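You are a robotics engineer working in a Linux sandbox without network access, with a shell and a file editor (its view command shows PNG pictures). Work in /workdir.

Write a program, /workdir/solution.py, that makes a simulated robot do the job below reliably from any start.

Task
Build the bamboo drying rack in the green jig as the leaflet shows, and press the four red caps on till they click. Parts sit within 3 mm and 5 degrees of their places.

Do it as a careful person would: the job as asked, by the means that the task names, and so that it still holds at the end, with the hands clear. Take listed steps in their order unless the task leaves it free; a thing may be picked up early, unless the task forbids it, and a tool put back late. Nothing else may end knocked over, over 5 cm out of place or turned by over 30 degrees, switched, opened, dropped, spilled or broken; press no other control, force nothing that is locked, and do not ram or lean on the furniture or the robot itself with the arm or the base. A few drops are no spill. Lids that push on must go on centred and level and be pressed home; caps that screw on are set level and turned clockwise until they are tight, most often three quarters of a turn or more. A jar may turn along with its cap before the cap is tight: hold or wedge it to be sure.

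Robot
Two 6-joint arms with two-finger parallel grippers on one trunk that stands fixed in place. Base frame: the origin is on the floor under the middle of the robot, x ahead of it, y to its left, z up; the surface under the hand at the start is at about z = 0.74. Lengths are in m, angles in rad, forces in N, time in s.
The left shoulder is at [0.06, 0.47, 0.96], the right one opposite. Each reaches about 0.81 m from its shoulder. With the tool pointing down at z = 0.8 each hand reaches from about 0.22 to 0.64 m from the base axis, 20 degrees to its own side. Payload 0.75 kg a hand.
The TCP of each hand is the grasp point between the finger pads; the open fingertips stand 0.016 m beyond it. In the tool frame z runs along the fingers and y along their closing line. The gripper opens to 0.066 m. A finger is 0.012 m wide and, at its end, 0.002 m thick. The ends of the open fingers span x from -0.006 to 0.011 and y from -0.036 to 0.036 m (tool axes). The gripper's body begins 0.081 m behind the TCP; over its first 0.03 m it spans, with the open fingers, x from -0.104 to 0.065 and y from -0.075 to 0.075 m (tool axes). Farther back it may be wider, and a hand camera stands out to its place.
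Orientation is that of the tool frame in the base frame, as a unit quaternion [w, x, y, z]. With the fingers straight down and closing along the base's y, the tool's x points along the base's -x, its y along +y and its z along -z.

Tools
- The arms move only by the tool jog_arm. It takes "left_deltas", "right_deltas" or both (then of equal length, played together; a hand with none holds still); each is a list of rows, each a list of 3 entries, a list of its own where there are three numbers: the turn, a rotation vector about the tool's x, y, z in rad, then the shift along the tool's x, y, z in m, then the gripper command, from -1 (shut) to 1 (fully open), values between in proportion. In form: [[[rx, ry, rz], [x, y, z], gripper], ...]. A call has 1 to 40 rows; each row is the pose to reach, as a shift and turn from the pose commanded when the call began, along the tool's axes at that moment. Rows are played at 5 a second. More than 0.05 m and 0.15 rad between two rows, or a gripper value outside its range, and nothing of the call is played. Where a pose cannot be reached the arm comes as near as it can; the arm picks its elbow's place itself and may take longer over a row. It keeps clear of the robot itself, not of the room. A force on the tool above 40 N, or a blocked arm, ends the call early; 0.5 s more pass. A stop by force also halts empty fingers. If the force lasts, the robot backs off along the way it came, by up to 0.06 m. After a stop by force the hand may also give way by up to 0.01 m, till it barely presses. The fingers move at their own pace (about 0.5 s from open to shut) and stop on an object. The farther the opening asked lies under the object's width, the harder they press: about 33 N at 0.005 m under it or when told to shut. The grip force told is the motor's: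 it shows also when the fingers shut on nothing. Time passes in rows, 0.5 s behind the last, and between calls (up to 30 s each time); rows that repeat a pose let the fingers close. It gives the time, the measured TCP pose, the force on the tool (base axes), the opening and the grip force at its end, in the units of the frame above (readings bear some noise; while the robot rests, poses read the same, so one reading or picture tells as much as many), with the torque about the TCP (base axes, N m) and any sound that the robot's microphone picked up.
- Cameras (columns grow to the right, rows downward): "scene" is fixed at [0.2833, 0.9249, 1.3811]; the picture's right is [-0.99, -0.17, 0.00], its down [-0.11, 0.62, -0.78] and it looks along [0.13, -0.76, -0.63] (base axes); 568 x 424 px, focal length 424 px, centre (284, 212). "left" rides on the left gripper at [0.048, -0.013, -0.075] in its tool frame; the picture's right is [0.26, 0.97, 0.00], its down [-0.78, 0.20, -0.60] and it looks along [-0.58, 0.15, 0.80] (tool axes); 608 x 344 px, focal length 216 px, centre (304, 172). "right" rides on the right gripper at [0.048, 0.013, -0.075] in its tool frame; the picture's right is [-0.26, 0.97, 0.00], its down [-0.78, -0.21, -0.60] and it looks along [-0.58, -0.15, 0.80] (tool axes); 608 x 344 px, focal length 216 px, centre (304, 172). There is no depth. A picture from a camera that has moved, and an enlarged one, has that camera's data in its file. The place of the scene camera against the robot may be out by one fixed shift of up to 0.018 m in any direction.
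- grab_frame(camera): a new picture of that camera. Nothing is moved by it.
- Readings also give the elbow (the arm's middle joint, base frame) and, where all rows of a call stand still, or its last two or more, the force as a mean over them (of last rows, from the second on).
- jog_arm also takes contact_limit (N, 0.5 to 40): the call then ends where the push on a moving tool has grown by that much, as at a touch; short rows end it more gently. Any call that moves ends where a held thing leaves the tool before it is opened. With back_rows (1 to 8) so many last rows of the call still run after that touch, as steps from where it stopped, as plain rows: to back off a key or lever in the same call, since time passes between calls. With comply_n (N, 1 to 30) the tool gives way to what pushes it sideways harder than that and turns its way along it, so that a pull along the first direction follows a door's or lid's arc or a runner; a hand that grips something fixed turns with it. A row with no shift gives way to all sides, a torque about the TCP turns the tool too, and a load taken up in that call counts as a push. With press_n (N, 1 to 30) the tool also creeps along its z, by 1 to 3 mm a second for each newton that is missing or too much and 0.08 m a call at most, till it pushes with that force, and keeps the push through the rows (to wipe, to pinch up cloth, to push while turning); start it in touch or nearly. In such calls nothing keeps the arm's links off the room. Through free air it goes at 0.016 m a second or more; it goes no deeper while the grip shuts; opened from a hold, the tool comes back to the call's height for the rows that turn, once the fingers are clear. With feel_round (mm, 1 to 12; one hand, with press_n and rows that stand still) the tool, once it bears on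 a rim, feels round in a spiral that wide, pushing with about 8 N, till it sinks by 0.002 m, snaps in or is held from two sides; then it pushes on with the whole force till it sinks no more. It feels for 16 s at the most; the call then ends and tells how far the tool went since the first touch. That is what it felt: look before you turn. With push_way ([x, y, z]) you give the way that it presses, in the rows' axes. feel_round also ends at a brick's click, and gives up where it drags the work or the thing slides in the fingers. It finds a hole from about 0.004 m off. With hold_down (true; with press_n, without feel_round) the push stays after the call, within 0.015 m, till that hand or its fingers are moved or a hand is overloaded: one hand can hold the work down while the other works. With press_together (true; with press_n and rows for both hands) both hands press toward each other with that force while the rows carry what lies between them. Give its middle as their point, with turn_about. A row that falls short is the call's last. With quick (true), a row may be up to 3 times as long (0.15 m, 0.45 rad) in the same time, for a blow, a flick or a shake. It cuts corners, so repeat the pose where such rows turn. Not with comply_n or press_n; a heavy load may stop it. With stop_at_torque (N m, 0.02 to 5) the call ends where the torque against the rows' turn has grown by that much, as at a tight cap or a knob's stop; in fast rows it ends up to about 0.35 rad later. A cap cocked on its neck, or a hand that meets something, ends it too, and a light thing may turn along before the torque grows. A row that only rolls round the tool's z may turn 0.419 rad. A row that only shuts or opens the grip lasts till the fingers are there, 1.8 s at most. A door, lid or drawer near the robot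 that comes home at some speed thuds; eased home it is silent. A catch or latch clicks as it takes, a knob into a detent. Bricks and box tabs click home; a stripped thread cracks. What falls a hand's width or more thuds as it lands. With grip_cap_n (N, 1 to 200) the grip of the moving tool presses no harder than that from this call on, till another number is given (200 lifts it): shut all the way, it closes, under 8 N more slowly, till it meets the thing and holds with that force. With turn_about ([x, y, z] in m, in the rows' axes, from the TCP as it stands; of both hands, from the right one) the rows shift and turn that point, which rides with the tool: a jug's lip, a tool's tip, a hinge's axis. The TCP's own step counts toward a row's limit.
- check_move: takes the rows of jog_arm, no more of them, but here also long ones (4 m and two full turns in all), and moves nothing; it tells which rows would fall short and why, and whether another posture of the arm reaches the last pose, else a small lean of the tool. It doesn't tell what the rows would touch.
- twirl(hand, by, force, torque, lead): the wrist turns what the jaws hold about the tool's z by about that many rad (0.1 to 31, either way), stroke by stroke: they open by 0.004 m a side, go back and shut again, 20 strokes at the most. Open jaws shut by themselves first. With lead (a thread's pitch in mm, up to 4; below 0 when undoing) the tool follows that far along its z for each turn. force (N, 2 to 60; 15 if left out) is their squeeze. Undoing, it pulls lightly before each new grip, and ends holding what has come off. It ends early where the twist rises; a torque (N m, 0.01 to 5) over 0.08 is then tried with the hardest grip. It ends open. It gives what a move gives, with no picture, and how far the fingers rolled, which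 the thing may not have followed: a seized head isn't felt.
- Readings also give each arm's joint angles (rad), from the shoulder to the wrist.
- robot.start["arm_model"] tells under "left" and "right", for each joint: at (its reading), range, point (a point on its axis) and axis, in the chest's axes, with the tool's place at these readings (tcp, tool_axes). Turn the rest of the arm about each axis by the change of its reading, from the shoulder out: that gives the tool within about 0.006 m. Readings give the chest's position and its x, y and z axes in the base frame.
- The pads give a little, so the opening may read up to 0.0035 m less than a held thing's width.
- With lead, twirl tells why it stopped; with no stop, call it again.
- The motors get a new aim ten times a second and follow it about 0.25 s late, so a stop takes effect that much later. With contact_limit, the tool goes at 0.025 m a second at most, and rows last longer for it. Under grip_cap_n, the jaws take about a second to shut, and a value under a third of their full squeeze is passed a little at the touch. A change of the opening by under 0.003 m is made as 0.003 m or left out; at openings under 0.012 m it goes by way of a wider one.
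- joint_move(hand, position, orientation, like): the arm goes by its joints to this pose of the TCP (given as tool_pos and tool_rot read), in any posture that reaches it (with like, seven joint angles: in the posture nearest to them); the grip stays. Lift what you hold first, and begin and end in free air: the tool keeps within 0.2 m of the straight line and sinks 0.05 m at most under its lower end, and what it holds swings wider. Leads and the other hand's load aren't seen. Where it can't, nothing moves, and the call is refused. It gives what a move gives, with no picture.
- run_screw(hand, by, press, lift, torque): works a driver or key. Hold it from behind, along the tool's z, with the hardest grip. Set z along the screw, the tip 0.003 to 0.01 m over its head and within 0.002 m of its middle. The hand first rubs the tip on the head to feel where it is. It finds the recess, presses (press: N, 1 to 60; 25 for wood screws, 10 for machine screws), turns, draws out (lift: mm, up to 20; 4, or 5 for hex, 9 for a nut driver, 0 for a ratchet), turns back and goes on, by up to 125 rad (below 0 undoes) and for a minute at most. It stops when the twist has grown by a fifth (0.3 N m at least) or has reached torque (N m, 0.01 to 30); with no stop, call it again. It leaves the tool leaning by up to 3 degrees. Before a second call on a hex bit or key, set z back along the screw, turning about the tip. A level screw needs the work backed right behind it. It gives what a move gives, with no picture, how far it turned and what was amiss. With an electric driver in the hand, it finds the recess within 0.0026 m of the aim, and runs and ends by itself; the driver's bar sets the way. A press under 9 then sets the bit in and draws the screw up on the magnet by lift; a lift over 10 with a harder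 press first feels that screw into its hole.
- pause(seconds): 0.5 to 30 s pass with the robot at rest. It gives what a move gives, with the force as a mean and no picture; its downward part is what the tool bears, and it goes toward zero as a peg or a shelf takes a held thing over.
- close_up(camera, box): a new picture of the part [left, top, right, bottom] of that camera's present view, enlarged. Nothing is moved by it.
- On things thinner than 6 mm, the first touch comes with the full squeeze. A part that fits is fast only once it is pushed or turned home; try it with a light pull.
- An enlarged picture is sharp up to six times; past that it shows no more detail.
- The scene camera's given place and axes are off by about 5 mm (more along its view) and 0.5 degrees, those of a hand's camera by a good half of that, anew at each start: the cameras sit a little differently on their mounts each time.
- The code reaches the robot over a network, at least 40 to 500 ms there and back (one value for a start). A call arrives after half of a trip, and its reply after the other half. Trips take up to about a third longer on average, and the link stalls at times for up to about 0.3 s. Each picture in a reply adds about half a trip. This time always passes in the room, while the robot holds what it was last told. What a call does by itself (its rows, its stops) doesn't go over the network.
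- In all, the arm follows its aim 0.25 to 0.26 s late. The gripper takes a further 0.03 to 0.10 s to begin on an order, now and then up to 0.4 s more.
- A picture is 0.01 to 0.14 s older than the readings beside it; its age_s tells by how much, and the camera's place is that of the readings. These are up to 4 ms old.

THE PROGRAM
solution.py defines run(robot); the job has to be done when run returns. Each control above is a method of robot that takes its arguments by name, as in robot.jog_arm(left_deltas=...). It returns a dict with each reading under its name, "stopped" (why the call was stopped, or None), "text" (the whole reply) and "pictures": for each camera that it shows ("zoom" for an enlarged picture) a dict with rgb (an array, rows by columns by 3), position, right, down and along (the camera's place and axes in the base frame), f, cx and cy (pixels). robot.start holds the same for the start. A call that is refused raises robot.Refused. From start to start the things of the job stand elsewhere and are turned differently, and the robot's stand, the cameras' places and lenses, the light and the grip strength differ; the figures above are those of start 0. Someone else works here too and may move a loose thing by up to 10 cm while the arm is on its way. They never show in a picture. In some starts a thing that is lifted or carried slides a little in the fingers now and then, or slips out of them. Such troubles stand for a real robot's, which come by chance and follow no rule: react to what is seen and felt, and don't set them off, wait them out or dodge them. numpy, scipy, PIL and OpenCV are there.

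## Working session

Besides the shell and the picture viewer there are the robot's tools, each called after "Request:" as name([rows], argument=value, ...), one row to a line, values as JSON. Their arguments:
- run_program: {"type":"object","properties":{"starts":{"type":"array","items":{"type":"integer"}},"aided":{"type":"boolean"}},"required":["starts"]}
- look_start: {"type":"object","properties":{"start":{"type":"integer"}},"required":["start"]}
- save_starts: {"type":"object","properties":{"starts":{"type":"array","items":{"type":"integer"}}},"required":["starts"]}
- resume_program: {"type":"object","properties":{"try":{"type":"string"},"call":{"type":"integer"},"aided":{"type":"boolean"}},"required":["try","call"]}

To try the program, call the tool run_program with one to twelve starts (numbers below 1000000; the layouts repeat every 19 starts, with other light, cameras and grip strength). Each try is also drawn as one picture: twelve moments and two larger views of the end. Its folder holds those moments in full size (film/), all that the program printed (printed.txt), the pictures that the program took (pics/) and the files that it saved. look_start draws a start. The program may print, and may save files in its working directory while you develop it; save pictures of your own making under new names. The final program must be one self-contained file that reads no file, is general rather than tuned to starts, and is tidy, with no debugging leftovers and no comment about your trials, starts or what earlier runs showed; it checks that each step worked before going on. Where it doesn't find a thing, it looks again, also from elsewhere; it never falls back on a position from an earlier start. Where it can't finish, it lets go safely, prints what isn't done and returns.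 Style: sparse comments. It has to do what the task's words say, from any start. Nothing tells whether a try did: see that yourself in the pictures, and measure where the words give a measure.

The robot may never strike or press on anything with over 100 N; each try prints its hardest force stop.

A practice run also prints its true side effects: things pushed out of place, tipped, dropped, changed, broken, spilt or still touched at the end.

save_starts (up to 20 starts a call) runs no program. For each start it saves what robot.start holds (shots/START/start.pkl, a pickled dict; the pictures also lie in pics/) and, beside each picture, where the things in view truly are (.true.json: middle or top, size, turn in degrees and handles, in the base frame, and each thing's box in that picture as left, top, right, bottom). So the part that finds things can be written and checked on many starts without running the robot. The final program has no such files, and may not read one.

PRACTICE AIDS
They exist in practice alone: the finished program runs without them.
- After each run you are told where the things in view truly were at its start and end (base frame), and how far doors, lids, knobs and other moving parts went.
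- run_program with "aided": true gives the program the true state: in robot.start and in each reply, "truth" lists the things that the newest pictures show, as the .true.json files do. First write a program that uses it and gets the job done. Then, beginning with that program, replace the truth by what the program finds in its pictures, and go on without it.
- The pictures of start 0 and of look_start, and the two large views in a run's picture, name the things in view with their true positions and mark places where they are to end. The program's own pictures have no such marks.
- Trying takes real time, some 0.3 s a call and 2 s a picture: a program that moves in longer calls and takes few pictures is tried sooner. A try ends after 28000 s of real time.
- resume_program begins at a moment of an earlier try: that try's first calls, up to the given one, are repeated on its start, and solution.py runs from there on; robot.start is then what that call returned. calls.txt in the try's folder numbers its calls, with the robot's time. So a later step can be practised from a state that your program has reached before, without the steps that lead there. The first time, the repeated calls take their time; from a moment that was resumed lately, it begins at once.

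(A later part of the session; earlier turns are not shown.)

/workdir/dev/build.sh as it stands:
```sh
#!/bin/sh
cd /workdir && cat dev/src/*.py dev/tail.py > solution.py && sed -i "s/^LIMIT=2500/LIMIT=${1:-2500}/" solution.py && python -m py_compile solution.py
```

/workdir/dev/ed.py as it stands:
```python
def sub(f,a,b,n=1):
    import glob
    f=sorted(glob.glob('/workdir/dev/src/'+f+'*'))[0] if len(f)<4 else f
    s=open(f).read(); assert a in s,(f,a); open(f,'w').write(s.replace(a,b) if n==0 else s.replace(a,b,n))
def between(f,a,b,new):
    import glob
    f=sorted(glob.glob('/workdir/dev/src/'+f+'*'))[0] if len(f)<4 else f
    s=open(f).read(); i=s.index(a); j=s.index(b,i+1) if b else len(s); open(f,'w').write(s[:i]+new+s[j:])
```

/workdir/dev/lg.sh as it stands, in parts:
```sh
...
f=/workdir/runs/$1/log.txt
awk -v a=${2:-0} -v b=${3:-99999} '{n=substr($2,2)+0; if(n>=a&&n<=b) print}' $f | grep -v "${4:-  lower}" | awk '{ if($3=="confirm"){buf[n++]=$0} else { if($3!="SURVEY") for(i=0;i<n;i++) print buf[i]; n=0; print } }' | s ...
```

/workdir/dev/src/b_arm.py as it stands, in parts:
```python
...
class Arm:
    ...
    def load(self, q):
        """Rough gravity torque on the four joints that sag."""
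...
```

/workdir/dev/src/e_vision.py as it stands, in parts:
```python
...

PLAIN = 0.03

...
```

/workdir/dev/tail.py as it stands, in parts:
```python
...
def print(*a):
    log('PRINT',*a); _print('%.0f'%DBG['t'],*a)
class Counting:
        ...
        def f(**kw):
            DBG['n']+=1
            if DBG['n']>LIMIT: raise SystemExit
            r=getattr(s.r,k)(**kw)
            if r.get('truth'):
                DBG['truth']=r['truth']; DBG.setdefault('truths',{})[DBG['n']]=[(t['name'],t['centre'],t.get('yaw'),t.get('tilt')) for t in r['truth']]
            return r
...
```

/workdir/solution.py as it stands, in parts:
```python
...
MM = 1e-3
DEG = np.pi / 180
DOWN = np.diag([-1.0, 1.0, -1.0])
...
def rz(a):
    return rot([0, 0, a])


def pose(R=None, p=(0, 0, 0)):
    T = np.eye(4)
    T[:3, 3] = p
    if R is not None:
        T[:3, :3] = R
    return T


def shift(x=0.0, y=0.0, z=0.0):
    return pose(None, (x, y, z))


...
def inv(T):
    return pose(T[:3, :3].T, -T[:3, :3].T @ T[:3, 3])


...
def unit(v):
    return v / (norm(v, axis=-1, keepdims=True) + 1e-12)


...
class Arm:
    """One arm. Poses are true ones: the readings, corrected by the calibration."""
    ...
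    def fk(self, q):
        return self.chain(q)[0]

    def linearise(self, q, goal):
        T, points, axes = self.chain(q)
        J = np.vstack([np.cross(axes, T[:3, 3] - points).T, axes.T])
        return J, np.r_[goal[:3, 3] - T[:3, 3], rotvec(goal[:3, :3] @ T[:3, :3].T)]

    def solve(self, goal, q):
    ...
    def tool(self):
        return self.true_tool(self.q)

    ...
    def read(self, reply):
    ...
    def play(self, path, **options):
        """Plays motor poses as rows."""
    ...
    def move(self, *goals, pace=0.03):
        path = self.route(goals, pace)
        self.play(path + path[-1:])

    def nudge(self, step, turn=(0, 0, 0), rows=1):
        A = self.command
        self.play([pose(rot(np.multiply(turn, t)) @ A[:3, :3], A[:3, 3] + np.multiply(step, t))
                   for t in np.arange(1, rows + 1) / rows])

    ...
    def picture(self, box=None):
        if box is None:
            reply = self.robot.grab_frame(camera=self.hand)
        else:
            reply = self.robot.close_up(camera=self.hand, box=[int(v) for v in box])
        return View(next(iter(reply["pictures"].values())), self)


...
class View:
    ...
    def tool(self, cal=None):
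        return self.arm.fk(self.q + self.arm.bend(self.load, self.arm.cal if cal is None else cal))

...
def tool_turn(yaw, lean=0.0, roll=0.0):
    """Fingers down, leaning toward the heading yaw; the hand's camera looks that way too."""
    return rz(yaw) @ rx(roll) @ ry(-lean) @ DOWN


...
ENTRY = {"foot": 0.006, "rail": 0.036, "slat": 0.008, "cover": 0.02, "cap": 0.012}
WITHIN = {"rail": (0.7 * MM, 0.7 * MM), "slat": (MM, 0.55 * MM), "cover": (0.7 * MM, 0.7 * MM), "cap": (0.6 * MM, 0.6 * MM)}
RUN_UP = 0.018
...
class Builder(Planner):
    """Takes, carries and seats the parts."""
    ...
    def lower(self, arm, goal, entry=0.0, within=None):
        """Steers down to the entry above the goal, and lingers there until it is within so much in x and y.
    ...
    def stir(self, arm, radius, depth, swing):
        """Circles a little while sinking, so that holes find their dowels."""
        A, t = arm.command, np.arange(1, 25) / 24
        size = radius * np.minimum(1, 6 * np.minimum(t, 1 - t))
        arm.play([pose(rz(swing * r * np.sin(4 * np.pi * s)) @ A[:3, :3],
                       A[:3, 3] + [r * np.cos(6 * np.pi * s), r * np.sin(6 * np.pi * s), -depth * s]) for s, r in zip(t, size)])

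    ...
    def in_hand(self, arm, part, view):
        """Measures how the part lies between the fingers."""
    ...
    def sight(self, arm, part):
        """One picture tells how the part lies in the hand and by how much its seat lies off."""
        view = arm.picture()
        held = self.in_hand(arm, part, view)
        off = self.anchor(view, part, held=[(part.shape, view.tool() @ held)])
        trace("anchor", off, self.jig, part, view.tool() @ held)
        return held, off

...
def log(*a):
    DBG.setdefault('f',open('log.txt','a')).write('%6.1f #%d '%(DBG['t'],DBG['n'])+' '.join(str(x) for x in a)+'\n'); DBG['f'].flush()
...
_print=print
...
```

View /workdir/pics/a.png

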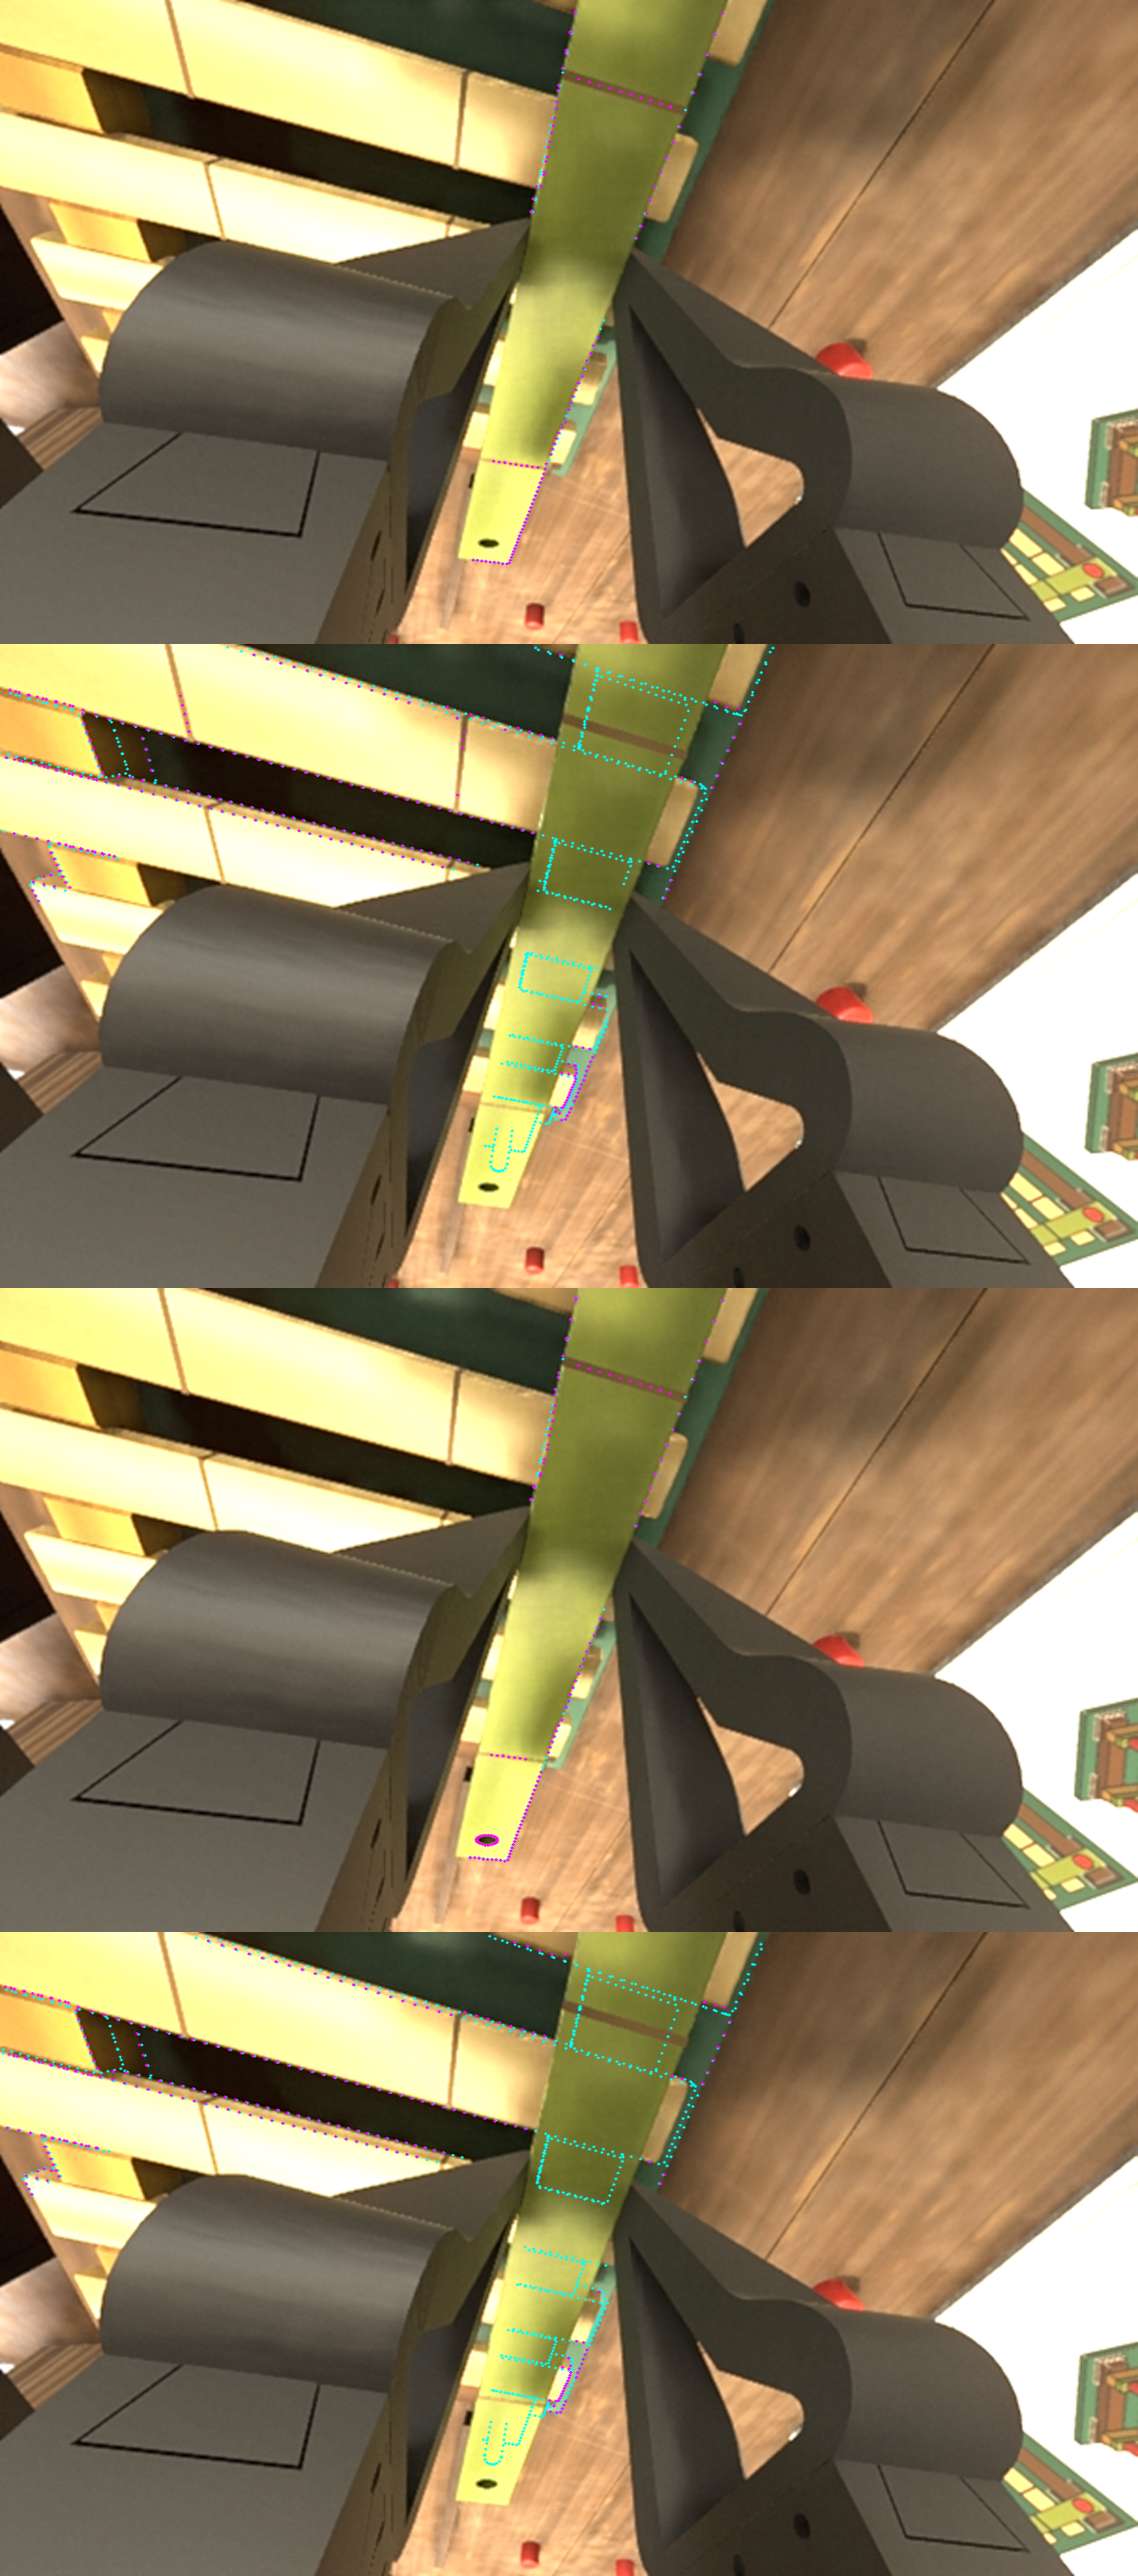

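```bash
cd /workdir && cat > dev/tr.py <<'EOF'
import pickle,sys,numpy as np
run=sys.argv[1]
d=pickle.load(open('/workdir/runs/%s/dbg.pkl'%run,'rb'))
J=np.array([float(sys.argv[2]),float(sys.argv[3]),.752])
for n in map(int,sys.argv[4:]):
    out=[]
    for name,c,yaw,tilt in d['truths'].get(n,[]):
        c=(np.array(c)-J)*1e3
        if abs(c[0])<100 and abs(c[1])<140 and 'slat' not in name: out.append('%s(%.0f,%.0f,%.0f y%s)'%(name.split()[-1][:4],*c,yaw))
    print(n,' '.join(out))
EOF
python dev/tr.py 020_start0 .36 .165 877 885 887 900 902 910 912 919 921 936 939 948 1005 1012 1022; grep -n "VERIFY\|adjust" runs/020_start0/log.txt | cut -c1-140 | tail -22; ls shots/0/pics; cat shots/0/pics/*scene*.true.json | head -c 900
```

```text
877 foot(1,-121,27 y90.0) rail(76,1,26 y-90.0) stri(76,1,80 y-90.0) foot(1,123,27 y-90.0) rail(-74,1,26 y-90.0)
885 foot(1,-122,27 y90.0) rail(76,1,26 y-90.0) stri(77,-1,57 y-90.0) foot(1,122,27 y-90.0) rail(-74,1,26 y-90.0)
887 foot(-1,-121,27 y90.0) rail(75,1,26 y-90.0) stri(72,3,64 y-90.0) foot(0,123,27 y-90.0) rail(-75,1,26 y-90.0)
900 foot(0,-122,27 y90.0) rail(76,1,26 y-90.0) stri(77,-1,57 y-90.0) foot(1,122,27 y-90.0) rail(-74,1,26 y-90.0)
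902 foot(-1,-121,27 y90.0) rail(75,1,26 y-90.0) stri(71,3,63 y-90.0) foot(1,122,27 y-90.0) rail(-74,1,26 y-90.0)
910 foot(-1,-121,27 y90.0) rail(75,1,26 y-90.0) stri(75,1,52 y-91.0) foot(1,122,27 y-90.0) rail(-74,1,26 y-90.0)
912 foot(-1,-121,27 y90.0) rail(75,1,26 y-90.0) stri(71,3,64 y-90.0) foot(0,123,27 y-90.0) rail(-75,1,26 y-90.0)
919 foot(0,-122,27 y90.0) rail(76,0,26 y-90.0) stri(77,-2,54 y-90.0) foot(1,121,27 y-90.0) rail(-74,0,26 y-90.0)
921 foot(0,-122,27 y90.0) rail(75,1,26 y-90.0) stri(74,4,64 y-90.0) foot(-1,122,27 y-90.0) rail(-75,1,26 y-90.0)
936 foot(0,-122,27 y90.0) rail(75,1,26 y-90.0) stri(80,2,58 y-90.0) foot(-1,122,27 y-90.0) rail(-75,1,26 y-90.0)
939 foot(0,-122,27 y90.0) rail(75,0,26 y-90.0) stri(73,5,64 y-90.0) foot(0,122,27 y-90.0) rail(-74,0,26 y-90.0)
948 foot(0,-122,27 y90.0) rail(76,0,26 y-90.0) stri(76,-4,58 y-90.0) foot(0,122,27 y-90.0) rail(-74,0,26 y-90.0)
1005 foot(0,-122,27 y90.0) rail(76,0,26 y-90.0) stri(76,0,78 y-90.0) foot(0,122,27 y-90.0) rail(-74,0,26 y-90.0)
1012 foot(0,-122,27 y90.0) rail(75,0,26 y-90.0) stri(74,0,48 y-90.0) foot(-1,122,27 y-90.0) rail(-75,0,26 y-90.0)
1022 foot(0,-122,27 y90.0) rail(75,0,26 y-90.0) stri(74,-1,38 y-90.0) foot(-1,122,27 y-90.0) rail(-75,0,26 y-90.0)
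511: 823.0 #612 VERIFY slat False [ 2.6  1.4 -0. ] yaw 0.2 roll -3.4 pitch -0.0
512: 823.0 #612 VERIFY slat True [2.6 1.4 0.2] yaw 0.2 roll 0.0 pitch 0.0
556: 891.9 #662 VERIFY slat False [ 1.8  1.  -0. ] yaw 0.3 roll -3.9 pitch -0.1
557: 891.9 #662 VERIFY slat True [1.8 1.1 0.2] yaw 0.2 roll 0.0 pitch -0.0
618: 989.6 #733 VERIFY slat False [1.2 1.5 0.7] yaw 0.0 roll 0.4 pitch 0.1
619: 989.6 #733 VERIFY slat True [1.2 1.4 0.2] yaw 0.0 roll 0.0 pitch 0.0
691:1097.6 #816 VERIFY slat False [1.8 1.8 0.8] yaw -0.1 roll 0.2 pitch 0.1
692:1097.6 #816 VERIFY slat True [1.8 1.7 0.3] yaw -0.1 roll 0.0 pitch 0.0
727:1148.2 #855 VERIFY slat False [0.6 0.5 0.6] yaw 0.1 roll 0.1 pitch -0.2
728:1148.2 #855 VERIFY slat True [0.4 0.6 0.2] yaw 0.0 roll 0.0 pitch -0.0
905:1375.3 #1022 VERIFY cover False [ 0.7 -0.4  0. ] yaw 179.8 roll 0.0 pitch 0.2
906:1375.3 #1022 VERIFY cover True [ 0.6 -0.4  0. ] yaw 179.9 roll 0.0 pitch 0.1
947:1432.9 #1065 VERIFY cover False [1.7 1.2 0.7] yaw -180.0 roll 0.8 pitch 0.1
948:1432.9 #1065 VERIFY cover True [1.5 1.2 0.2] yaw -180.0 roll 0.0 pitch 0.0
990:1485.8 #1109 VERIFY cap False [ 0.2  0.2 -0.1] yaw -15.0 roll -0.0 pitch 0.0
991:1485.8 #1109 VERIFY cap True [0.2 0.2 0. ] yaw -15.0 roll -0.0 pitch 0.0
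1091:1624.2 #1218 VERIFY cap False [-0.6  0.5  1. ] yaw 75.0 roll 0.0 pitch 0.0
1092:1624.2 #1218 VERIFY cap True [-0.6  0.6  0.3] yaw 75.0 roll 0.0 pitch 0.0
1131:1694.6 #1261 VERIFY cap False [-0.   0.   0.2] yaw 30.0 roll -0.0 pitch 0.0
1132:1694.6 #1261 VERIFY cap True [-0.1  0.   0.1] yaw 30.0 roll -0.0 pitch 0.0
1171:1752.5 #1301 VERIFY cap False [0.1 0.9 1.4] yaw -15.0 roll 0.0 pitch 0.0
1172:1752.5 #1301 VERIFY cap True [0.1 1.  0.4] yaw -15.0 roll -0.0 pitch -0.0
000_left.json
000_left.png
000_left.true.json
000_right.json
000_right.png
000_right.true.json
000_scene.json
000_scene.png
000_scene.true.json
{"time_s": 0.0, "things": [{"name": "dowelled foot", "centre": [0.515, 0.218, 0.767], "size": [0.024, 0.2, 0.054], "yaw": 1.0, "tilt": 0, "foot_top_z": [0.74, 0.794], "box": [210, 190, 243, 260]}, {"name": "notched rail", "centre": [0.383, 0.369, 0.748], "size": [0.28, 0.024, 0.016], "yaw": -5.0, "tilt": 0, "foot_top_z": [0.74, 0.756], "box": [203, 263, 345, 305]}, {"name": "green cover strip", "centre": [0.389, 0.441, 0.744], "size": [0.28, 0.024, 0.008], "yaw": 4.0, "tilt": 0, "foot_top_z": [0.74, 0.748], "box": [185, 301, 339, 328]}, {"name": "dowelled foot", "centre": [0.513, -0.012, 0.767], "size": [0.024, 0.2, 0.054], "yaw": 2.0, "tilt": 0, "foot_top_z": [0.74, 0.794], "box": [239, 142, 262, 196]}, {"name": "notched rail", "centre": [0.581, 0.332, 0.748], "size": [0.28, 0.024, 0.016], "yaw": -97.0, "tilt": 0, "foot_top_z": [0.74, 0.756], "box": [141, 213, 215, 313]}, {"name": "gree
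```

```bash
cd /workdir && python - <<'EOF'
exec(open('dev/ed.py').read())
sub('e_v','PLAIN = 0.03','PLAIN = 0.04')
EOF
cat > dev/exp_ins.py <<'EOF'

def wiggle(arm, down, yaw, tang, rad, rows=32, turns=2):
    A = arm.command
    out = unit((A[:3, 3] - arm.shoulder) * [1, 1, 0]); across = np.cross([0, 0, 1], out)
    path = []
    for i in range(1, rows + 1):
        s = i / rows; env = min(1, 5 * s, 5 * (1 - s)); a = 2 * np.pi * turns * s
        path.append(pose(rz(yaw * env * (1, 1, -1, -1)[i % 4]) @ A[:3, :3],
                         A[:3, 3] + env * (rad * np.cos(a) * out + tang * np.sin(a) * across) - [0, 0, down * s]))
    arm.play(path)
STR = dict(A=(3, 5, 0, 0, 0), B=None, C=(2, 6, 1.0, 0, 0), D=(2, 6, 2.0, 0, 0), E=(2, 6, 1.5, 3, 4), F=(2, 6, 0, 10, 4), G='feel')
OFFS = [(0, 0)] + [(2.2 * np.cos(a), 2.2 * np.sin(a)) for a in np.arange(6) * np.pi / 3] + [(3.3 * np.cos(a), 3.3 * np.sin(a)) for a in np.arange(4) * np.pi / 2 + .78]
def exp_insert(self, arm, part, end, held):
    entry = ENTRY[part.kind]; res = {k: [] for k in STR}
    for off_xy in OFFS:
        for name, p in STR.items():
            arm.move(shift(z=entry + 0.03) @ end @ inv(held), shift(z=entry + RUN_UP) @ end @ inv(held), pace=0.01)
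            held, off = self.sight(arm, part)
            goal = shift(*np.array(off_xy) * MM) @ off @ end @ inv(held)
            left = self.lower(arm, goal, entry + 0.5 * MM, WITHIN[part.kind])
            try:
                if p is None: self.stir(arm, 1.5 * MM, 0.012, 5)
                elif p == 'feel':
                    arm.nudge([0, 0, entry - left - 2 * MM])
                    try: arm.play([arm.command] * 2, press_n=8, feel_round=4)
                    except Trouble: pass
                    arm.command = arm.fk(arm.q)
                else:
                    arm.nudge([0, 0, entry - left - p[0] * MM], rows=2)
                    wiggle(arm, p[1] * MM, p[2] * DEG, p[3] * MM, p[4] * MM)
            except Trouble as t: log('EXP trouble', t)
            depth = entry - (arm.tool[2, 3] - goal[2, 3]); xy = (arm.tool[:2, 3] - (off @ end @ inv(held))[:2, 3]) * 1e3
            before, held = held, self.in_hand(arm, part, arm.picture())
            pitch = (inv(before) @ held)[2, 0] / DEG
            log('EXP', name, np.array(off_xy), 'depth %.1f pitch %.1f' % (depth * 1e3, pitch), xy, 'lag %.1f' % (arm.lag * 1e3))
            res[name].append('+' if depth > 4 * MM and abs(pitch) < 1 else '/' if depth > 2 * MM else '-')
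            arm.nudge([0, 0, 0.03 + max(depth, 0)], rows=8)
    for k in res: _print(k, ''.join(res[k]))
    raise SystemExit
Builder.insert = exp_insert
EOF
dev/build.sh 4000 && cat dev/exp_ins.py >> solution.py && python -m py_compile solution.py
```

```text
(no output)
```

Request:
run_program(starts=[1,3])

```text
start 1: the program ran to its end; ended at 2660 s after 1493 calls; force stops 0; side effects: sr rail1 is still touched; picture: runs/021_start1/film.png
truly, at the start (base frame, m): dowelled foot middle [0.644, 0.194, 0.767], turned -27.0 degrees; notched rail middle [0.428, 0.322, 0.748], turned -1.0 degrees; green cover strip middle [0.435, 0.437, 0.756], turned 0.0 degrees; dowelled foot middle [0.591, -0.06, 0.767], turned -33.0 degrees; notched rail middle [0.498, 0.378, 0.748], turned 3.0 degrees; green cover strip middle [0.537, 0.509, 0.755], turned -8.0 degrees; bamboo slat middle [0.392, -0.093, 0.756], turned 4.0 degrees; bamboo slat middle [0.405, -0.143, 0.756], turned 1.0 degrees; bamboo slat middle [0.366, -0.195, 0.756], turned -2.0 degrees; bamboo slat middle [0.401, -0.249, 0.756], turned 7.0 degrees; bamboo slat middle [0.405, -0.308, 0.756], turned -1.0 degrees; dowel cap middle [0.527, -0.181, 0.749], turned 7.0 degrees; dowel cap middle [0.583, -0.253, 0.749], turned -42.0 degrees; dowel cap middle [0.55, -0.296, 0.749], turned -140.0 degrees; dowel cap middle [0.643, -0.18, 0.749], turned -42.0 degrees; red cracker pack middle [0.36, -0.425, 0.75], turned -2.0 degrees
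truly, at the end (base frame, m): dowelled foot middle [0.41, 0.217, 0.764], turned 91.0 degrees; notched rail middle [0.428, 0.322, 0.748], turned -1.0 degrees; green cover strip middle [0.435, 0.437, 0.756], turned 0.0 degrees; dowelled foot middle [0.438, -0.011, 0.785], turned -88.0 degrees; notched rail middle [0.475, 0.117, 0.815], turned -90.0 degrees; green cover strip middle [0.537, 0.509, 0.755], turned -8.0 degrees; bamboo slat middle [0.392, -0.093, 0.756], turned 4.0 degrees; bamboo slat middle [0.405, -0.143, 0.756], turned 1.0 degrees; bamboo slat middle [0.366, -0.195, 0.756], turned -2.0 degrees; bamboo slat middle [0.401, -0.249, 0.756], turned 7.0 degrees; bamboo slat middle [0.405, -0.308, 0.756], turned -1.0 degrees; dowel cap middle [0.527, -0.181, 0.749], turned 7.0 degrees; dowel cap middle [0.583, -0.253, 0.749], turned -42.0 degrees; dowel cap middle [0.55, -0.296, 0.749], turned -140.0 degrees; dowel cap middle [0.643, -0.18, 0.749], turned -42.0 degrees; yellow cracker pack middle [0.36, -0.515, 0.75], turned 2.0 degrees
772 Trouble: a pose is out of reach.
1044 Trouble: a pose is out of reach.
1294 Trouble: a pose is out of reach.
A /+/+++++++/
B +++++++++++
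C ++++++-++++
D +++++++++++
E /++++++++-+
F /+++++++++/
G +++++++/+/+
call limit
cpu 104

start 3: the program ran to its end; ended at 1783 s after 1105 calls; force stops 0; side effects: sr rail0 is still touched; picture: runs/021_start3/film.png
truly, at the start (base frame, m): dowelled foot middle [0.596, 0.17, 0.767], turned 180.0 degrees; notched rail middle [0.474, 0.316, 0.748], turned -7.0 degrees; green cover strip middle [0.436, 0.432, 0.756], turned 4.0 degrees; dowelled foot middle [0.61, -0.051, 0.767], turned 34.0 degrees; notched rail middle [0.405, 0.377, 0.748], turned 1.0 degrees; green cover strip middle [0.404, 0.532, 0.744], turned 0.0 degrees; bamboo slat middle [0.397, -0.097, 0.756], turned 2.0 degrees; bamboo slat middle [0.405, -0.146, 0.756], turned 0.0 degrees; bamboo slat middle [0.429, -0.201, 0.756], turned -5.0 degrees; bamboo slat middle [0.392, -0.266, 0.756], turned -1.0 degrees; bamboo slat middle [0.405, -0.308, 0.756], turned 0.0 degrees; dowel cap middle [0.533, -0.328, 0.749], turned -180.0 degrees; dowel cap middle [0.327, -0.367, 0.749], turned -70.0 degrees; dowel cap middle [0.571, -0.195, 0.749], turned 135.0 degrees; dowel cap middle [0.427, -0.351, 0.749], turned 98.0 degrees; red cracker pack middle [0.36, -0.425, 0.75], turned -2.0 degrees
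truly, at the end (base frame, m): dowelled foot middle [0.411, -0.026, 0.764], turned 90.0 degrees; notched rail middle [0.494, 0.068, 0.835], turned -89.0 degrees; green cover strip middle [0.436, 0.432, 0.756], turned 4.0 degrees; dowelled foot middle [0.41, 0.22, 0.764], turned -91.0 degrees; notched rail middle [0.405, 0.377, 0.748], turned 1.0 degrees; green cover strip middle [0.404, 0.532, 0.744], turned 0.0 degrees; bamboo slat middle [0.397, -0.097, 0.756], turned 2.0 degrees; bamboo slat middle [0.405, -0.146, 0.756], turned 0.0 degrees; bamboo slat middle [0.429, -0.201, 0.756], turned -5.0 degrees; bamboo slat middle [0.392, -0.266, 0.756], turned -1.0 degrees; bamboo slat middle [0.405, -0.308, 0.756], turned 0.0 degrees; dowel cap middle [0.327, -0.367, 0.749], turned -70.0 degrees; yellow cracker pack middle [0.36, -0.515, 0.75], turned 2.0 degrees; rack leaflet middle [0.815, 0.153, 0.873], turned -95.0 degrees; red cracker pack middle [0.36, -0.425, 0.75], turned -2.0 degrees; noodle cracker box right front ear middle [0.324, -0.666, 0.741], turned to -0.0 degrees (shut 90.0, open 0.0)
truly, parts that move: noodle cracker box inner wall turns from 90 (shut) to 0 (open) degrees: -0 at the start, -0 to -0 on the way, -0 at the end; noodle cracker box front wall turns from 90 (shut) to 0 (open) degrees: -0 at the start, -0 to -0 on the way, -0 at the end; noodle cracker box right front ear turns from 90 (shut) to 0 (open) degrees: -0 at the start, -0 to -0 on the way, -0 at the end
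A +/-++++++++
B +//++++++/+
C -/-++++++++
D -//++++++++
E -//++++++++
F -//++++++++
G -//++/+/+//
call limit
cpu 67
```

```bash
cd /workdir && for r in 021_start1 021_start3; do grep -h "EXP\|TEXT" runs/$r/log.txt | sed 's/^ *[0-9.]* //; s/  */ /g' | cut -c1-110 | head -32; echo; done
```

```text
#228 EXP A [0 0] depth 6.2 pitch 0.1 [-0.4 0.1] lag 2.5
#240 EXP B [0 0] depth 10.0 pitch -0.1 [-1.1 0.9] lag 0.3
#253 EXP C [0 0] depth 2.3 pitch 0.6 [ 2.2 -1.1] lag 6.4
#266 EXP D [0 0] depth 5.3 pitch 2.1 [ 1.4 -1.4] lag 3.1
#276 EXP E [0 0] depth 11.5 pitch -4.0 [-0.6 -1. ] lag -3.3
#292 EXP F [0 0] depth 8.3 pitch -1.5 [-1. -0.2] lag 0.2
#301 TEXT stopped in row 2 (left hand): it sank and bears again, or is held from two sides; the commanded pose
#302 EXP G [0 0] depth 36.3 pitch 0.1 [1.8 1.9] lag 0.0
#314 EXP A [2.2 0. ] depth -2.1 pitch 1.1 [ 5.1 -3.8] lag 13.2
#333 EXP B [2.2 0. ] depth -1.6 pitch 1.4 [ 3. -1.2] lag 15.9
#356 EXP C [2.2 0. ] depth -1.2 pitch 1.4 [ 4.3 -2.7] lag 12.5
#373 EXP D [2.2 0. ] depth -0.9 pitch 1.8 [ 3.9 -0.9] lag 11.9
#388 EXP E [2.2 0. ] depth -0.5 pitch 1.9 [ 3.4 -1.1] lag 13.2
#406 EXP F [2.2 0. ] depth 10.9 pitch 1.0 [-0.1 2.6] lag 0.8
#417 TEXT stopped in row 2 (left hand): it sank and bears again, or is held from two sides; the commanded pose
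#418 EXP G [2.2 0. ] depth 13.5 pitch 5.3 [-4.8 3.3] lag 0.0
#429 EXP A [1.1 1.9] depth 1.0 pitch 2.9 [2.1 0.4] lag 8.6
#440 EXP B [1.1 1.9] depth 12.3 pitch -0.1 [1.2 1.7] lag 2.5
#449 EXP C [1.1 1.9] depth -0.6 pitch -0.5 [1.6 0.7] lag 5.9
#465 EXP D [1.1 1.9] depth -2.1 pitch 0.5 [2.9 1. ] lag 14.8
#480 EXP E [1.1 1.9] depth 12.0 pitch 6.8 [1.3 4.8] lag 1.9
#493 EXP F [1.1 1.9] depth -3.0 pitch -0.5 [2.4 0.4] lag 15.9
#568 EXP A [0 0] depth 4.0 pitch 4.5 [-0.2 0.7] lag 7.2
#581 EXP B [0 0] depth 9.5 pitch 6.6 [-0.9 1.2] lag 5.1
#597 EXP C [0 0] depth 6.7 pitch 4.1 [ 1.3 -0.2] lag 7.9
#609 EXP D [0 0] depth 1.4 pitch 0.3 [-0.4 -5.5] lag 9.9
#622 EXP E [0 0] depth 1.7 pitch 2.5 [-2.2 -4.8] lag 6.8
#637 EXP F [0 0] depth 7.8 pitch 5.6 [-1.8 0.4] lag 1.4
#647 TEXT stopped in row 2 (left hand): it sank and bears again, or is held from two sides; the commanded pose
#648 EXP G [0 0] depth 30.9 pitch -3.3 [3.3 9.2] lag 0.0
#660 EXP A [2.2 0. ] depth 4.3 pitch 0.6 [ 4. -1.4] lag 6.8
#671 EXP B [2.2 0. ] depth 11.9 pitch 8.3 [1. 1.2] lag 0.5

#307 EXP A [0 0] depth 9.3 pitch 0.7 [-1. 1.5] lag 1.7
#318 EXP B [0 0] depth 12.4 pitch 0.9 [-1.4 1. ] lag 1.8
#331 EXP C [0 0] depth -1.0 pitch 0.4 [ 0.7 -7.6] lag 14.3
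#349 EXP D [0 0] depth 0.4 pitch 0.2 [ 2.3 -1.8] lag 6.8
#359 EXP E [0 0] depth 0.5 pitch 0.2 [ 1.5 -4.5] lag 8.7
#372 EXP F [0 0] depth 0.6 pitch 0.3 [ 0.3 -5.4] lag 9.4
#382 EXP G [0 0] depth 1.5 pitch -0.2 [2.1 1.1] lag 0.0
#389 EXP A [2.2 0. ] depth 5.5 pitch -2.2 [3.4 4.4] lag -6.5
#394 EXP B [2.2 0. ] depth 4.7 pitch -1.0 [ 4.1 16. ] lag -11.0
#403 EXP C [2.2 0. ] depth 2.2 pitch -0.2 [ 2.9 -7.6] lag -0.3
#412 EXP D [2.2 0. ] depth 7.8 pitch -1.4 [ 3.1 -1. ] lag -6.0
#418 EXP E [2.2 0. ] depth 2.7 pitch -3.3 [ 4.2 14.7] lag -12.1
#426 EXP F [2.2 0. ] depth 6.7 pitch -5.5 [1.8 0.9] lag -9.0
#432 EXP G [2.2 0. ] depth 10.6 pitch -5.4 [ 4.7 10.7] lag 0.0
#441 EXP A [1.1 1.9] depth 1.0 pitch -0.7 [ 1.4 -5. ] lag 2.3
#449 EXP B [1.1 1.9] depth 2.2 pitch -0.8 [ 1. -8.3] lag 3.8
#455 EXP C [1.1 1.9] depth 0.5 pitch -0.7 [-5.3 0.8] lag -9.7
#463 EXP D [1.1 1.9] depth 9.5 pitch -6.1 [ 0.2 -1.3] lag -7.5
#469 EXP E [1.1 1.9] depth 3.6 pitch -4.5 [-6.6 0.4] lag -13.1
#477 EXP F [1.1 1.9] depth 9.5 pitch -5.6 [-3.5 -0.3] lag -9.8
#484 TEXT stopped in row 2 (left hand): it sank and bears again, or is held from two sides; the commanded pose
#485 EXP G [1.1 1.9] depth 33.7 pitch -3.6 [ 1.7 -34.6] lag 0.0
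#497 EXP A [-1.1 1.9] depth 6.8 pitch 0.1 [-2.1 3.1] lag 2.7
#507 EXP B [-1.1 1.9] depth 10.8 pitch 0.0 [-2.2 2.5] lag 3.1
#519 EXP C [-1.1 1.9] depth 10.5 pitch -0.3 [-2.5 1.9] lag 3.2
#531 EXP D [-1.1 1.9] depth 7.8 pitch -0.1 [-5.1 2.5] lag 2.3
#548 EXP E [-1.1 1.9] depth 9.4 pitch 0.1 [-2.4 0.8] lag -0.3
#560 EXP F [-1.1 1.9] depth 8.7 pitch -0.1 [-2.5 1.7] lag 1.1
#573 EXP G [-1.1 1.9] depth 32.8 pitch -0.6 [ -0.4 -15.5] lag 0.0
#581 EXP A [-2.2 0. ] depth 8.0 pitch 0.0 [-1.7 2.5] lag -5.7
#588 EXP B [-2.2 0. ] depth 14.1 pitch -0.1 [-2.5 1. ] lag -6.9
#597 EXP C [-2.2 0. ] depth 9.6 pitch -0.0 [-3.8 -0.3] lag -6.6
```

```bash
cd /workdir && ls runs/021_start1 | head; sed -n '200,204p' runs/021_start1/calls.txt | cut -c1-300; cat dev/fr3.py | head -40
```

```text
calls.txt
dbg.pkl
film
film.png
log.txt
pics
printed.txt
solution.py
200 331.3 s grab_frame
201 332.3 s jog_arm
202 333.3 s jog_arm
203 334.2 s jog_arm
204 335.1 s jog_arm
import pickle,sys,glob; sys.path.insert(0,'/workdir/dev')
from k0 import *; from plot import *
d=pickle.load(open(sorted(glob.glob('runs/*/log.pkl'))[-1],'rb')); h='left'
K=Kin(d['start'],h); ims=[]
for tag in dict.fromkeys(l[0] for l in d['log']):
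    Q=[];C=[]
    for t,Tc,r in d['log']:
        if t!=tag: continue
        q1=np.array(r[h+'_joint angles'])[IDX]; T=pose(q2R(r[h+'_tool_rot']),r[h+'_tool_pos']); q,_=K.ik(T,q1)
        Q.append(np.degrees((q+q1)/2-d['q0']));C.append(np.degrees(K.ik(Tc,q)[0]-d['q0']))
    Q=np.array(Q);C=np.array(C);x=np.arange(len(Q))
    ims.append(np.hstack([plot([(x,C[:,j]),(x,Q[:,j])],300,170,tag+' joint %d'%j,lim=(0,len(x),-1.3,1.3)) for j in range(6)]))
cv2.imwrite('pics/a.png',np.vstack(ims))
```

```bash
cd /workdir && cat > dev/exp_fr.py <<'EOF'

def run(robot):
    rec = []
    rng = np.random.default_rng(1)
    for hand, spots in (('left', [(0.485, 0.115, -1.57, 0.0), (0.335, 0.2, 0, 0.1), (0.41, 0.03, -1.57, 0.35)]), ('right', [(0.41, -0.05, 1.57, 0.2)])):
        arm = Arm(robot, hand)
        for x, y, yaw, lean in spots:
            arm.move(pose(tool_turn(yaw, lean), (x, y, 0.92)), pose(tool_turn(yaw, lean), (x, y, 0.87)))
            home = arm.command.copy()
            for i in range(70):
                kind = 'rand' if i < 40 else 'down' if i < 55 else 'up'
                if kind == 'rand': d = home[:3, 3] + rng.uniform(-0.012, 0.012, 3) - arm.command[:3, 3]
                else: d = np.array([0, 0, -0.002 if kind == 'down' else 0.002])
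                q0 = arm.q.copy()
                arm.nudge(d, rows=1)
                q1 = arm.q.copy(); q2 = q1
                if i % 4 == 0:
                    arm.read(robot.pause(seconds=1)); q2 = arm.q.copy()
                rec.append((hand, x, kind, arm.solve(arm.command, arm.q)[0], q0, q1, q2, arm.linearise(arm.q, arm.command)[0], arm.load(arm.q), arm.force))
        arm.move(pose(DOWN, arm.shoulder + [0.24, 0, 0.1]))
    pickle.dump(rec, open('rec.pkl', 'wb'))
EOF
dev/build.sh 4000 && cat dev/exp_fr.py >> solution.py && python -m py_compile solution.py
```

```text
(no output)
```

Request:
run_program(starts=[1,3])

```text
start 1: the program ran to its end; ended at 410 s after 358 calls; force stops 0; side effects: none; picture: runs/022_start1/film.png
truly, at the start (base frame, m): dowelled foot middle [0.644, 0.194, 0.767], turned -27.0 degrees; notched rail middle [0.428, 0.322, 0.748], turned -1.0 degrees; green cover strip middle [0.435, 0.437, 0.756], turned 0.0 degrees; dowelled foot middle [0.591, -0.06, 0.767], turned -33.0 degrees; notched rail middle [0.498, 0.378, 0.748], turned 3.0 degrees; green cover strip middle [0.537, 0.509, 0.755], turned -8.0 degrees; bamboo slat middle [0.392, -0.093, 0.756], turned 4.0 degrees; bamboo slat middle [0.405, -0.143, 0.756], turned 1.0 degrees; bamboo slat middle [0.366, -0.195, 0.756], turned -2.0 degrees; bamboo slat middle [0.401, -0.249, 0.756], turned 7.0 degrees; bamboo slat middle [0.405, -0.308, 0.756], turned -1.0 degrees; dowel cap middle [0.527, -0.181, 0.749], turned 7.0 degrees; dowel cap middle [0.583, -0.253, 0.749], turned -42.0 degrees; dowel cap middle [0.55, -0.296, 0.749], turned -140.0 degrees; dowel cap middle [0.643, -0.18, 0.749], turned -42.0 degrees; red cracker pack middle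 [0.36, -0.425, 0.75], turned -2.0 degrees
truly, at the end (base frame, m): dowelled foot middle [0.644, 0.194, 0.767], turned -27.0 degrees; notched rail middle [0.428, 0.322, 0.748], turned -1.0 degrees; green cover strip middle [0.435, 0.437, 0.756], turned 0.0 degrees; dowelled foot middle [0.591, -0.06, 0.767], turned -33.0 degrees; notched rail middle [0.498, 0.378, 0.748], turned 3.0 degrees; green cover strip middle [0.537, 0.509, 0.755], turned -8.0 degrees; bamboo slat middle [0.392, -0.093, 0.756], turned 4.0 degrees; bamboo slat middle [0.405, -0.143, 0.756], turned 1.0 degrees; bamboo slat middle [0.366, -0.195, 0.756], turned -2.0 degrees; bamboo slat middle [0.401, -0.249, 0.756], turned 7.0 degrees; bamboo slat middle [0.405, -0.308, 0.756], turned -1.0 degrees; dowel cap middle [0.527, -0.181, 0.749], turned 7.0 degrees; dowel cap middle [0.583, -0.253, 0.749], turned -42.0 degrees; dowel cap middle [0.55, -0.296, 0.749], turned -140.0 degrees; dowel cap middle [0.643, -0.18, 0.749], turned -42.0 degrees; red cracker pack middle [0.36, -0.425, 0.75], turned -2.0 degrees

start 3: the program ran to its end; ended at 385 s after 358 calls; force stops 0; side effects: none; picture: runs/022_start3/film.png
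truly, at the start (base frame, m): dowelled foot middle [0.596, 0.17, 0.767], turned 180.0 degrees; notched rail middle [0.474, 0.316, 0.748], turned -7.0 degrees; green cover strip middle [0.436, 0.432, 0.756], turned 4.0 degrees; dowelled foot middle [0.61, -0.051, 0.767], turned 34.0 degrees; notched rail middle [0.405, 0.377, 0.748], turned 1.0 degrees; green cover strip middle [0.404, 0.532, 0.744], turned 0.0 degrees; bamboo slat middle [0.397, -0.097, 0.756], turned 2.0 degrees; bamboo slat middle [0.405, -0.146, 0.756], turned 0.0 degrees; bamboo slat middle [0.429, -0.201, 0.756], turned -5.0 degrees; bamboo slat middle [0.392, -0.266, 0.756], turned -1.0 degrees; bamboo slat middle [0.405, -0.308, 0.756], turned 0.0 degrees; dowel cap middle [0.533, -0.328, 0.749], turned -180.0 degrees; dowel cap middle [0.327, -0.367, 0.749], turned -70.0 degrees; dowel cap middle [0.571, -0.195, 0.749], turned 135.0 degrees; dowel cap middle [0.427, -0.351, 0.749], turned 98.0 degrees; red cracker pack middle [0.36, -0.425, 0.75], turned -2.0 degrees
truly, at the end (base frame, m): dowelled foot middle [0.596, 0.17, 0.767], turned 180.0 degrees; notched rail middle [0.474, 0.316, 0.748], turned -7.0 degrees; green cover strip middle [0.436, 0.432, 0.756], turned 4.0 degrees; dowelled foot middle [0.61, -0.051, 0.767], turned 34.0 degrees; notched rail middle [0.405, 0.377, 0.748], turned 1.0 degrees; green cover strip middle [0.404, 0.532, 0.744], turned 0.0 degrees; bamboo slat middle [0.397, -0.097, 0.756], turned 2.0 degrees; bamboo slat middle [0.405, -0.146, 0.756], turned 0.0 degrees; bamboo slat middle [0.429, -0.201, 0.756], turned -5.0 degrees; bamboo slat middle [0.392, -0.266, 0.756], turned -1.0 degrees; bamboo slat middle [0.405, -0.308, 0.756], turned 0.0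 degrees; dowel cap middle [0.533, -0.328, 0.749], turned -180.0 degrees; dowel cap middle [0.327, -0.367, 0.749], turned -70.0 degrees; dowel cap middle [0.427, -0.351, 0.749], turned 98.0 degrees; red cracker pack middle [0.36, -0.425, 0.75], turned -2.0 degrees; yellow cracker pack middle [0.36, -0.515, 0.75], turned 2.0 degrees
```

```bash
cd /workdir && cat > dev/fr4.py <<'EOF'
import pickle,numpy as np
np.set_printoptions(precision=2,suppress=True,linewidth=200)
for run in ('022_start1','022_start3'):
    rec=pickle.load(open('/workdir/runs/%s/rec.pkl'%run,'rb'))
    for key in dict.fromkeys((r[0],r[1]) for r in rec):
        R=[r for r in rec if (r[0],r[1])==key]
        C,Q0,Q1,Q2=(np.array([r[k] for r in R])*1e3 for k in (3,4,5,6))
        E=C-Q1; D=Q1-Q0; kind=np.array([r[2] for r in R])
        print(run,key,'load',R[0][8],'settle',(Q2-Q1)[::4].std(0))
        J=R[0][7]; print('  dq for 1mm down',np.linalg.solve(J,[0,0,-1,0,0,0]))
        for j in range(6):
            s=''
            for nm,m in (('+',(D[:,j]>1)&(kind=='rand')),('-',(D[:,j]<-1)&(kind=='rand')),('dn',(kind=='down')&(np.arange(70)>47)),('up',(kind=='up')&(np.arange(70)>62))):
                s+='  %s %6.2f±%.2f(%2d)'%(nm,E[m,j].mean(),E[m,j].std(),m.sum()) if m.any() else ''
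            if j in(0,1,2,4) or key[1]==.485: print('  j',j,s)
EOF
python dev/fr4.py
```

```text
022_start1 ('left', 0.485) load [ 8.62  3.57 -0.01 -0.01] settle [0.39 1.4  3.19 0.5  1.79 0.43]
  dq for 1mm down [-0.    1.05  1.45  0.   -2.5  -0.02]
  j 0   +   1.43±1.79(16)  -  -1.10±2.21(20)  dn  -1.66±0.20( 7)  up  -1.11±0.15( 7)
  j 1   +  -4.68±13.82(22)  - -26.75±8.72(16)  dn  -3.72±3.69( 7)  up -22.55±2.63( 7)
  j 2   +  14.09±5.13(21)  -  -6.52±10.51(18)  dn   8.86±2.78( 7)  up  -6.91±1.45( 7)
  j 3   +  -8.19±0.00( 1)  -  -7.73±0.60( 2)  dn  -8.90±0.11( 7)  up  -9.62±0.12( 7)
  j 4   +   2.97±4.30(19)  -  -5.39±3.55(18)  dn  -4.93±3.15( 7)  up   3.80±1.26( 7)
  j 5   +   3.46±1.84(18)  -  -3.09±1.14(16)  dn  -1.80±0.14( 7)  up  -1.52±0.13( 7)
022_start1 ('left', 0.335) load [5.48 3.11 0.05 0.06] settle [0.55 1.45 1.68 0.68 1.53 1.36]
  dq for 1mm down [ 0.    1.87  1.25 -0.21 -3.1   0.34]
  j 0   +  -0.20±1.04(17)  -  -4.07±2.92(17)  dn  -1.94±0.65( 7)  up  -2.39±0.22( 7)
  j 1   +   5.28±6.03(16)  - -12.35±5.84(16)  dn   8.74±1.18( 7)  up -14.63±0.77( 7)
  j 2   +   6.10±3.73(16)  -  -8.61±5.02(20)  dn   7.38±0.94( 7)  up  -7.67±1.11( 7)
  j 4   +   6.14±2.66(21)  -  -0.77±2.58(17)  dn  -3.83±1.25( 7)  up   4.57±1.04( 7)
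022_start1 ('left', 0.41) load [ 8.12  3.65 -0.19  0.2 ] settle [0.26 1.52 3.1  0.78 1.66 0.59]
  dq for 1mm down [-0.    1.34  1.14  0.52 -2.38 -0.89]
  j 0   +   0.03±1.58(17)  -  -1.68±1.67(20)  dn  -2.04±0.27( 7)  up  -1.78±0.12( 7)
  j 1   +   2.16±7.58(18)  - -23.05±8.25(18)  dn  -0.02±1.26( 7)  up -27.09±0.67( 7)
  j 2   +  12.77±4.80(19)  -  -6.23±6.04(20)  dn  15.92±2.11( 7)  up   0.14±1.81( 7)
  j 4   +  -0.38±2.42(22)  -  -8.13±3.28(17)  dn  -9.93±1.14( 7)  up  -2.98±1.61( 7)
022_start1 ('right', 0.41) load [ 8.16  3.64 -0.11  0.12] settle [0.48 1.12 2.08 0.68 1.18 0.8 ]
  dq for 1mm down [-0.    1.14  1.44  0.18 -2.55 -0.41]
  j 0   +   2.32±2.26(19)  -  -2.96±2.40(15)  dn   2.59±0.13( 7)  up   1.05±0.32( 7)
  j 1   +   5.64±1.96(14)  - -23.76±4.42(19)  dn   3.42±1.71( 7)  up -24.27±1.52( 7)
  j 2   +  10.28±4.42(19)  -  -7.33±4.74(19)  dn  10.30±1.36( 7)  up  -5.19±1.82( 7)
  j 4   +   1.96±3.42(24)  -  -5.95±2.76(15)  dn  -5.46±1.36( 7)  up   3.45±1.77( 7)
022_start3 ('left', 0.485) load [ 8.61  3.58 -0.   -0.  ] settle [0.42 1.44 3.5  0.35 1.86 0.55]
  dq for 1mm down [ 0.    1.01  1.53  0.   -2.53 -0.01]
  j 0   +   2.42±2.25(15)  -   1.03±2.97(19)  dn  -0.23±0.17( 7)  up  -0.05±0.27( 7)
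  j 1   +   0.84±12.63(17)  - -25.74±2.85(15)  dn   2.23±2.93( 7)  up -20.51±2.75( 7)
  j 2   +  12.59±7.06(24)  -  -6.92±7.10(16)  dn  12.15±1.44( 7)  up   3.00±4.98( 7)
  j 3   +  -5.69±0.56( 3)  -  -3.95±0.83( 2)  dn  -5.59±0.25( 7)  up  -5.97±0.39( 7)
  j 4   +   0.17±4.36(20)  -  -7.47±3.74(19)  dn  -7.90±0.71( 7)  up  -2.54±3.41( 7)
  j 5   +   3.57±3.30(18)  -  -1.66±1.85(18)  dn  -0.29±0.47( 7)  up  -0.35±0.35( 7)
022_start3 ('left', 0.335) load [5.5  3.11 0.05 0.06] settle [0.34 1.06 1.66 0.74 1.2  0.82]
  dq for 1mm down [ 0.    1.85  1.26 -0.19 -3.1   0.32]
  j 0   +   1.41±3.30(19)  -  -2.60±2.88(18)  dn  -1.35±0.17( 7)  up  -0.73±0.26( 7)
  j 1   +  11.07±4.18(15)  - -10.87±3.02(12)  dn   8.98±1.29( 7)  up -14.06±0.76( 7)
  j 2   +   6.56±5.24(16)  -  -9.80±5.83(19)  dn   5.39±2.07( 7)  up  -8.36±1.52( 7)
  j 4   +   4.23±3.31(20)  -  -5.08±3.74(17)  dn  -1.47±1.74( 7)  up   6.26±1.88( 7)
022_start3 ('left', 0.41) load [ 8.11  3.65 -0.19  0.2 ] settle [0.24 1.26 2.1  0.64 0.98 0.71]
  dq for 1mm down [-0.    1.34  1.16  0.51 -2.39 -0.86]
  j 0   +   0.57±2.39(17)  -  -0.48±2.56(20)  dn  -0.05±0.21( 7)  up   0.47±0.34( 7)
  j 1   +   6.48±4.06(16)  - -23.86±3.92(13)  dn   3.59±0.49( 7)  up -25.21±1.23( 7)
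  j 2   +   7.39±4.36(18)  -  -8.11±6.95(21)  dn  11.63±1.96( 7)  up  -3.50±1.87( 7)
  j 4   +   2.18±4.65(22)  -  -3.62±3.35(16)  dn  -6.45±0.88( 7)  up   2.28±0.88( 7)
022_start3 ('right', 0.41) load [ 8.11  3.62 -0.11  0.12] settle [0.27 1.13 1.94 0.37 1.57 0.41]
  dq for 1mm down [ 0.    1.16  1.42  0.19 -2.55 -0.43]
  j 0   +   2.56±2.29(18)  -  -1.18±1.89(16)  dn   3.31±0.68( 7)  up   1.63±0.15( 7)
  j 1   +   7.96±3.61(13)  - -23.47±8.35(19)  dn   3.39±1.73( 7)  up -24.07±1.50( 7)
  j 2   +   7.35±5.79(19)  - -11.38±6.07(18)  dn   7.89±2.76( 7)  up  -5.83±1.20( 7)
  j 4   +   2.80±3.29(22)  -  -5.10±2.88(16)  dn  -4.86±1.33( 7)  up   1.66±1.06( 7)
```

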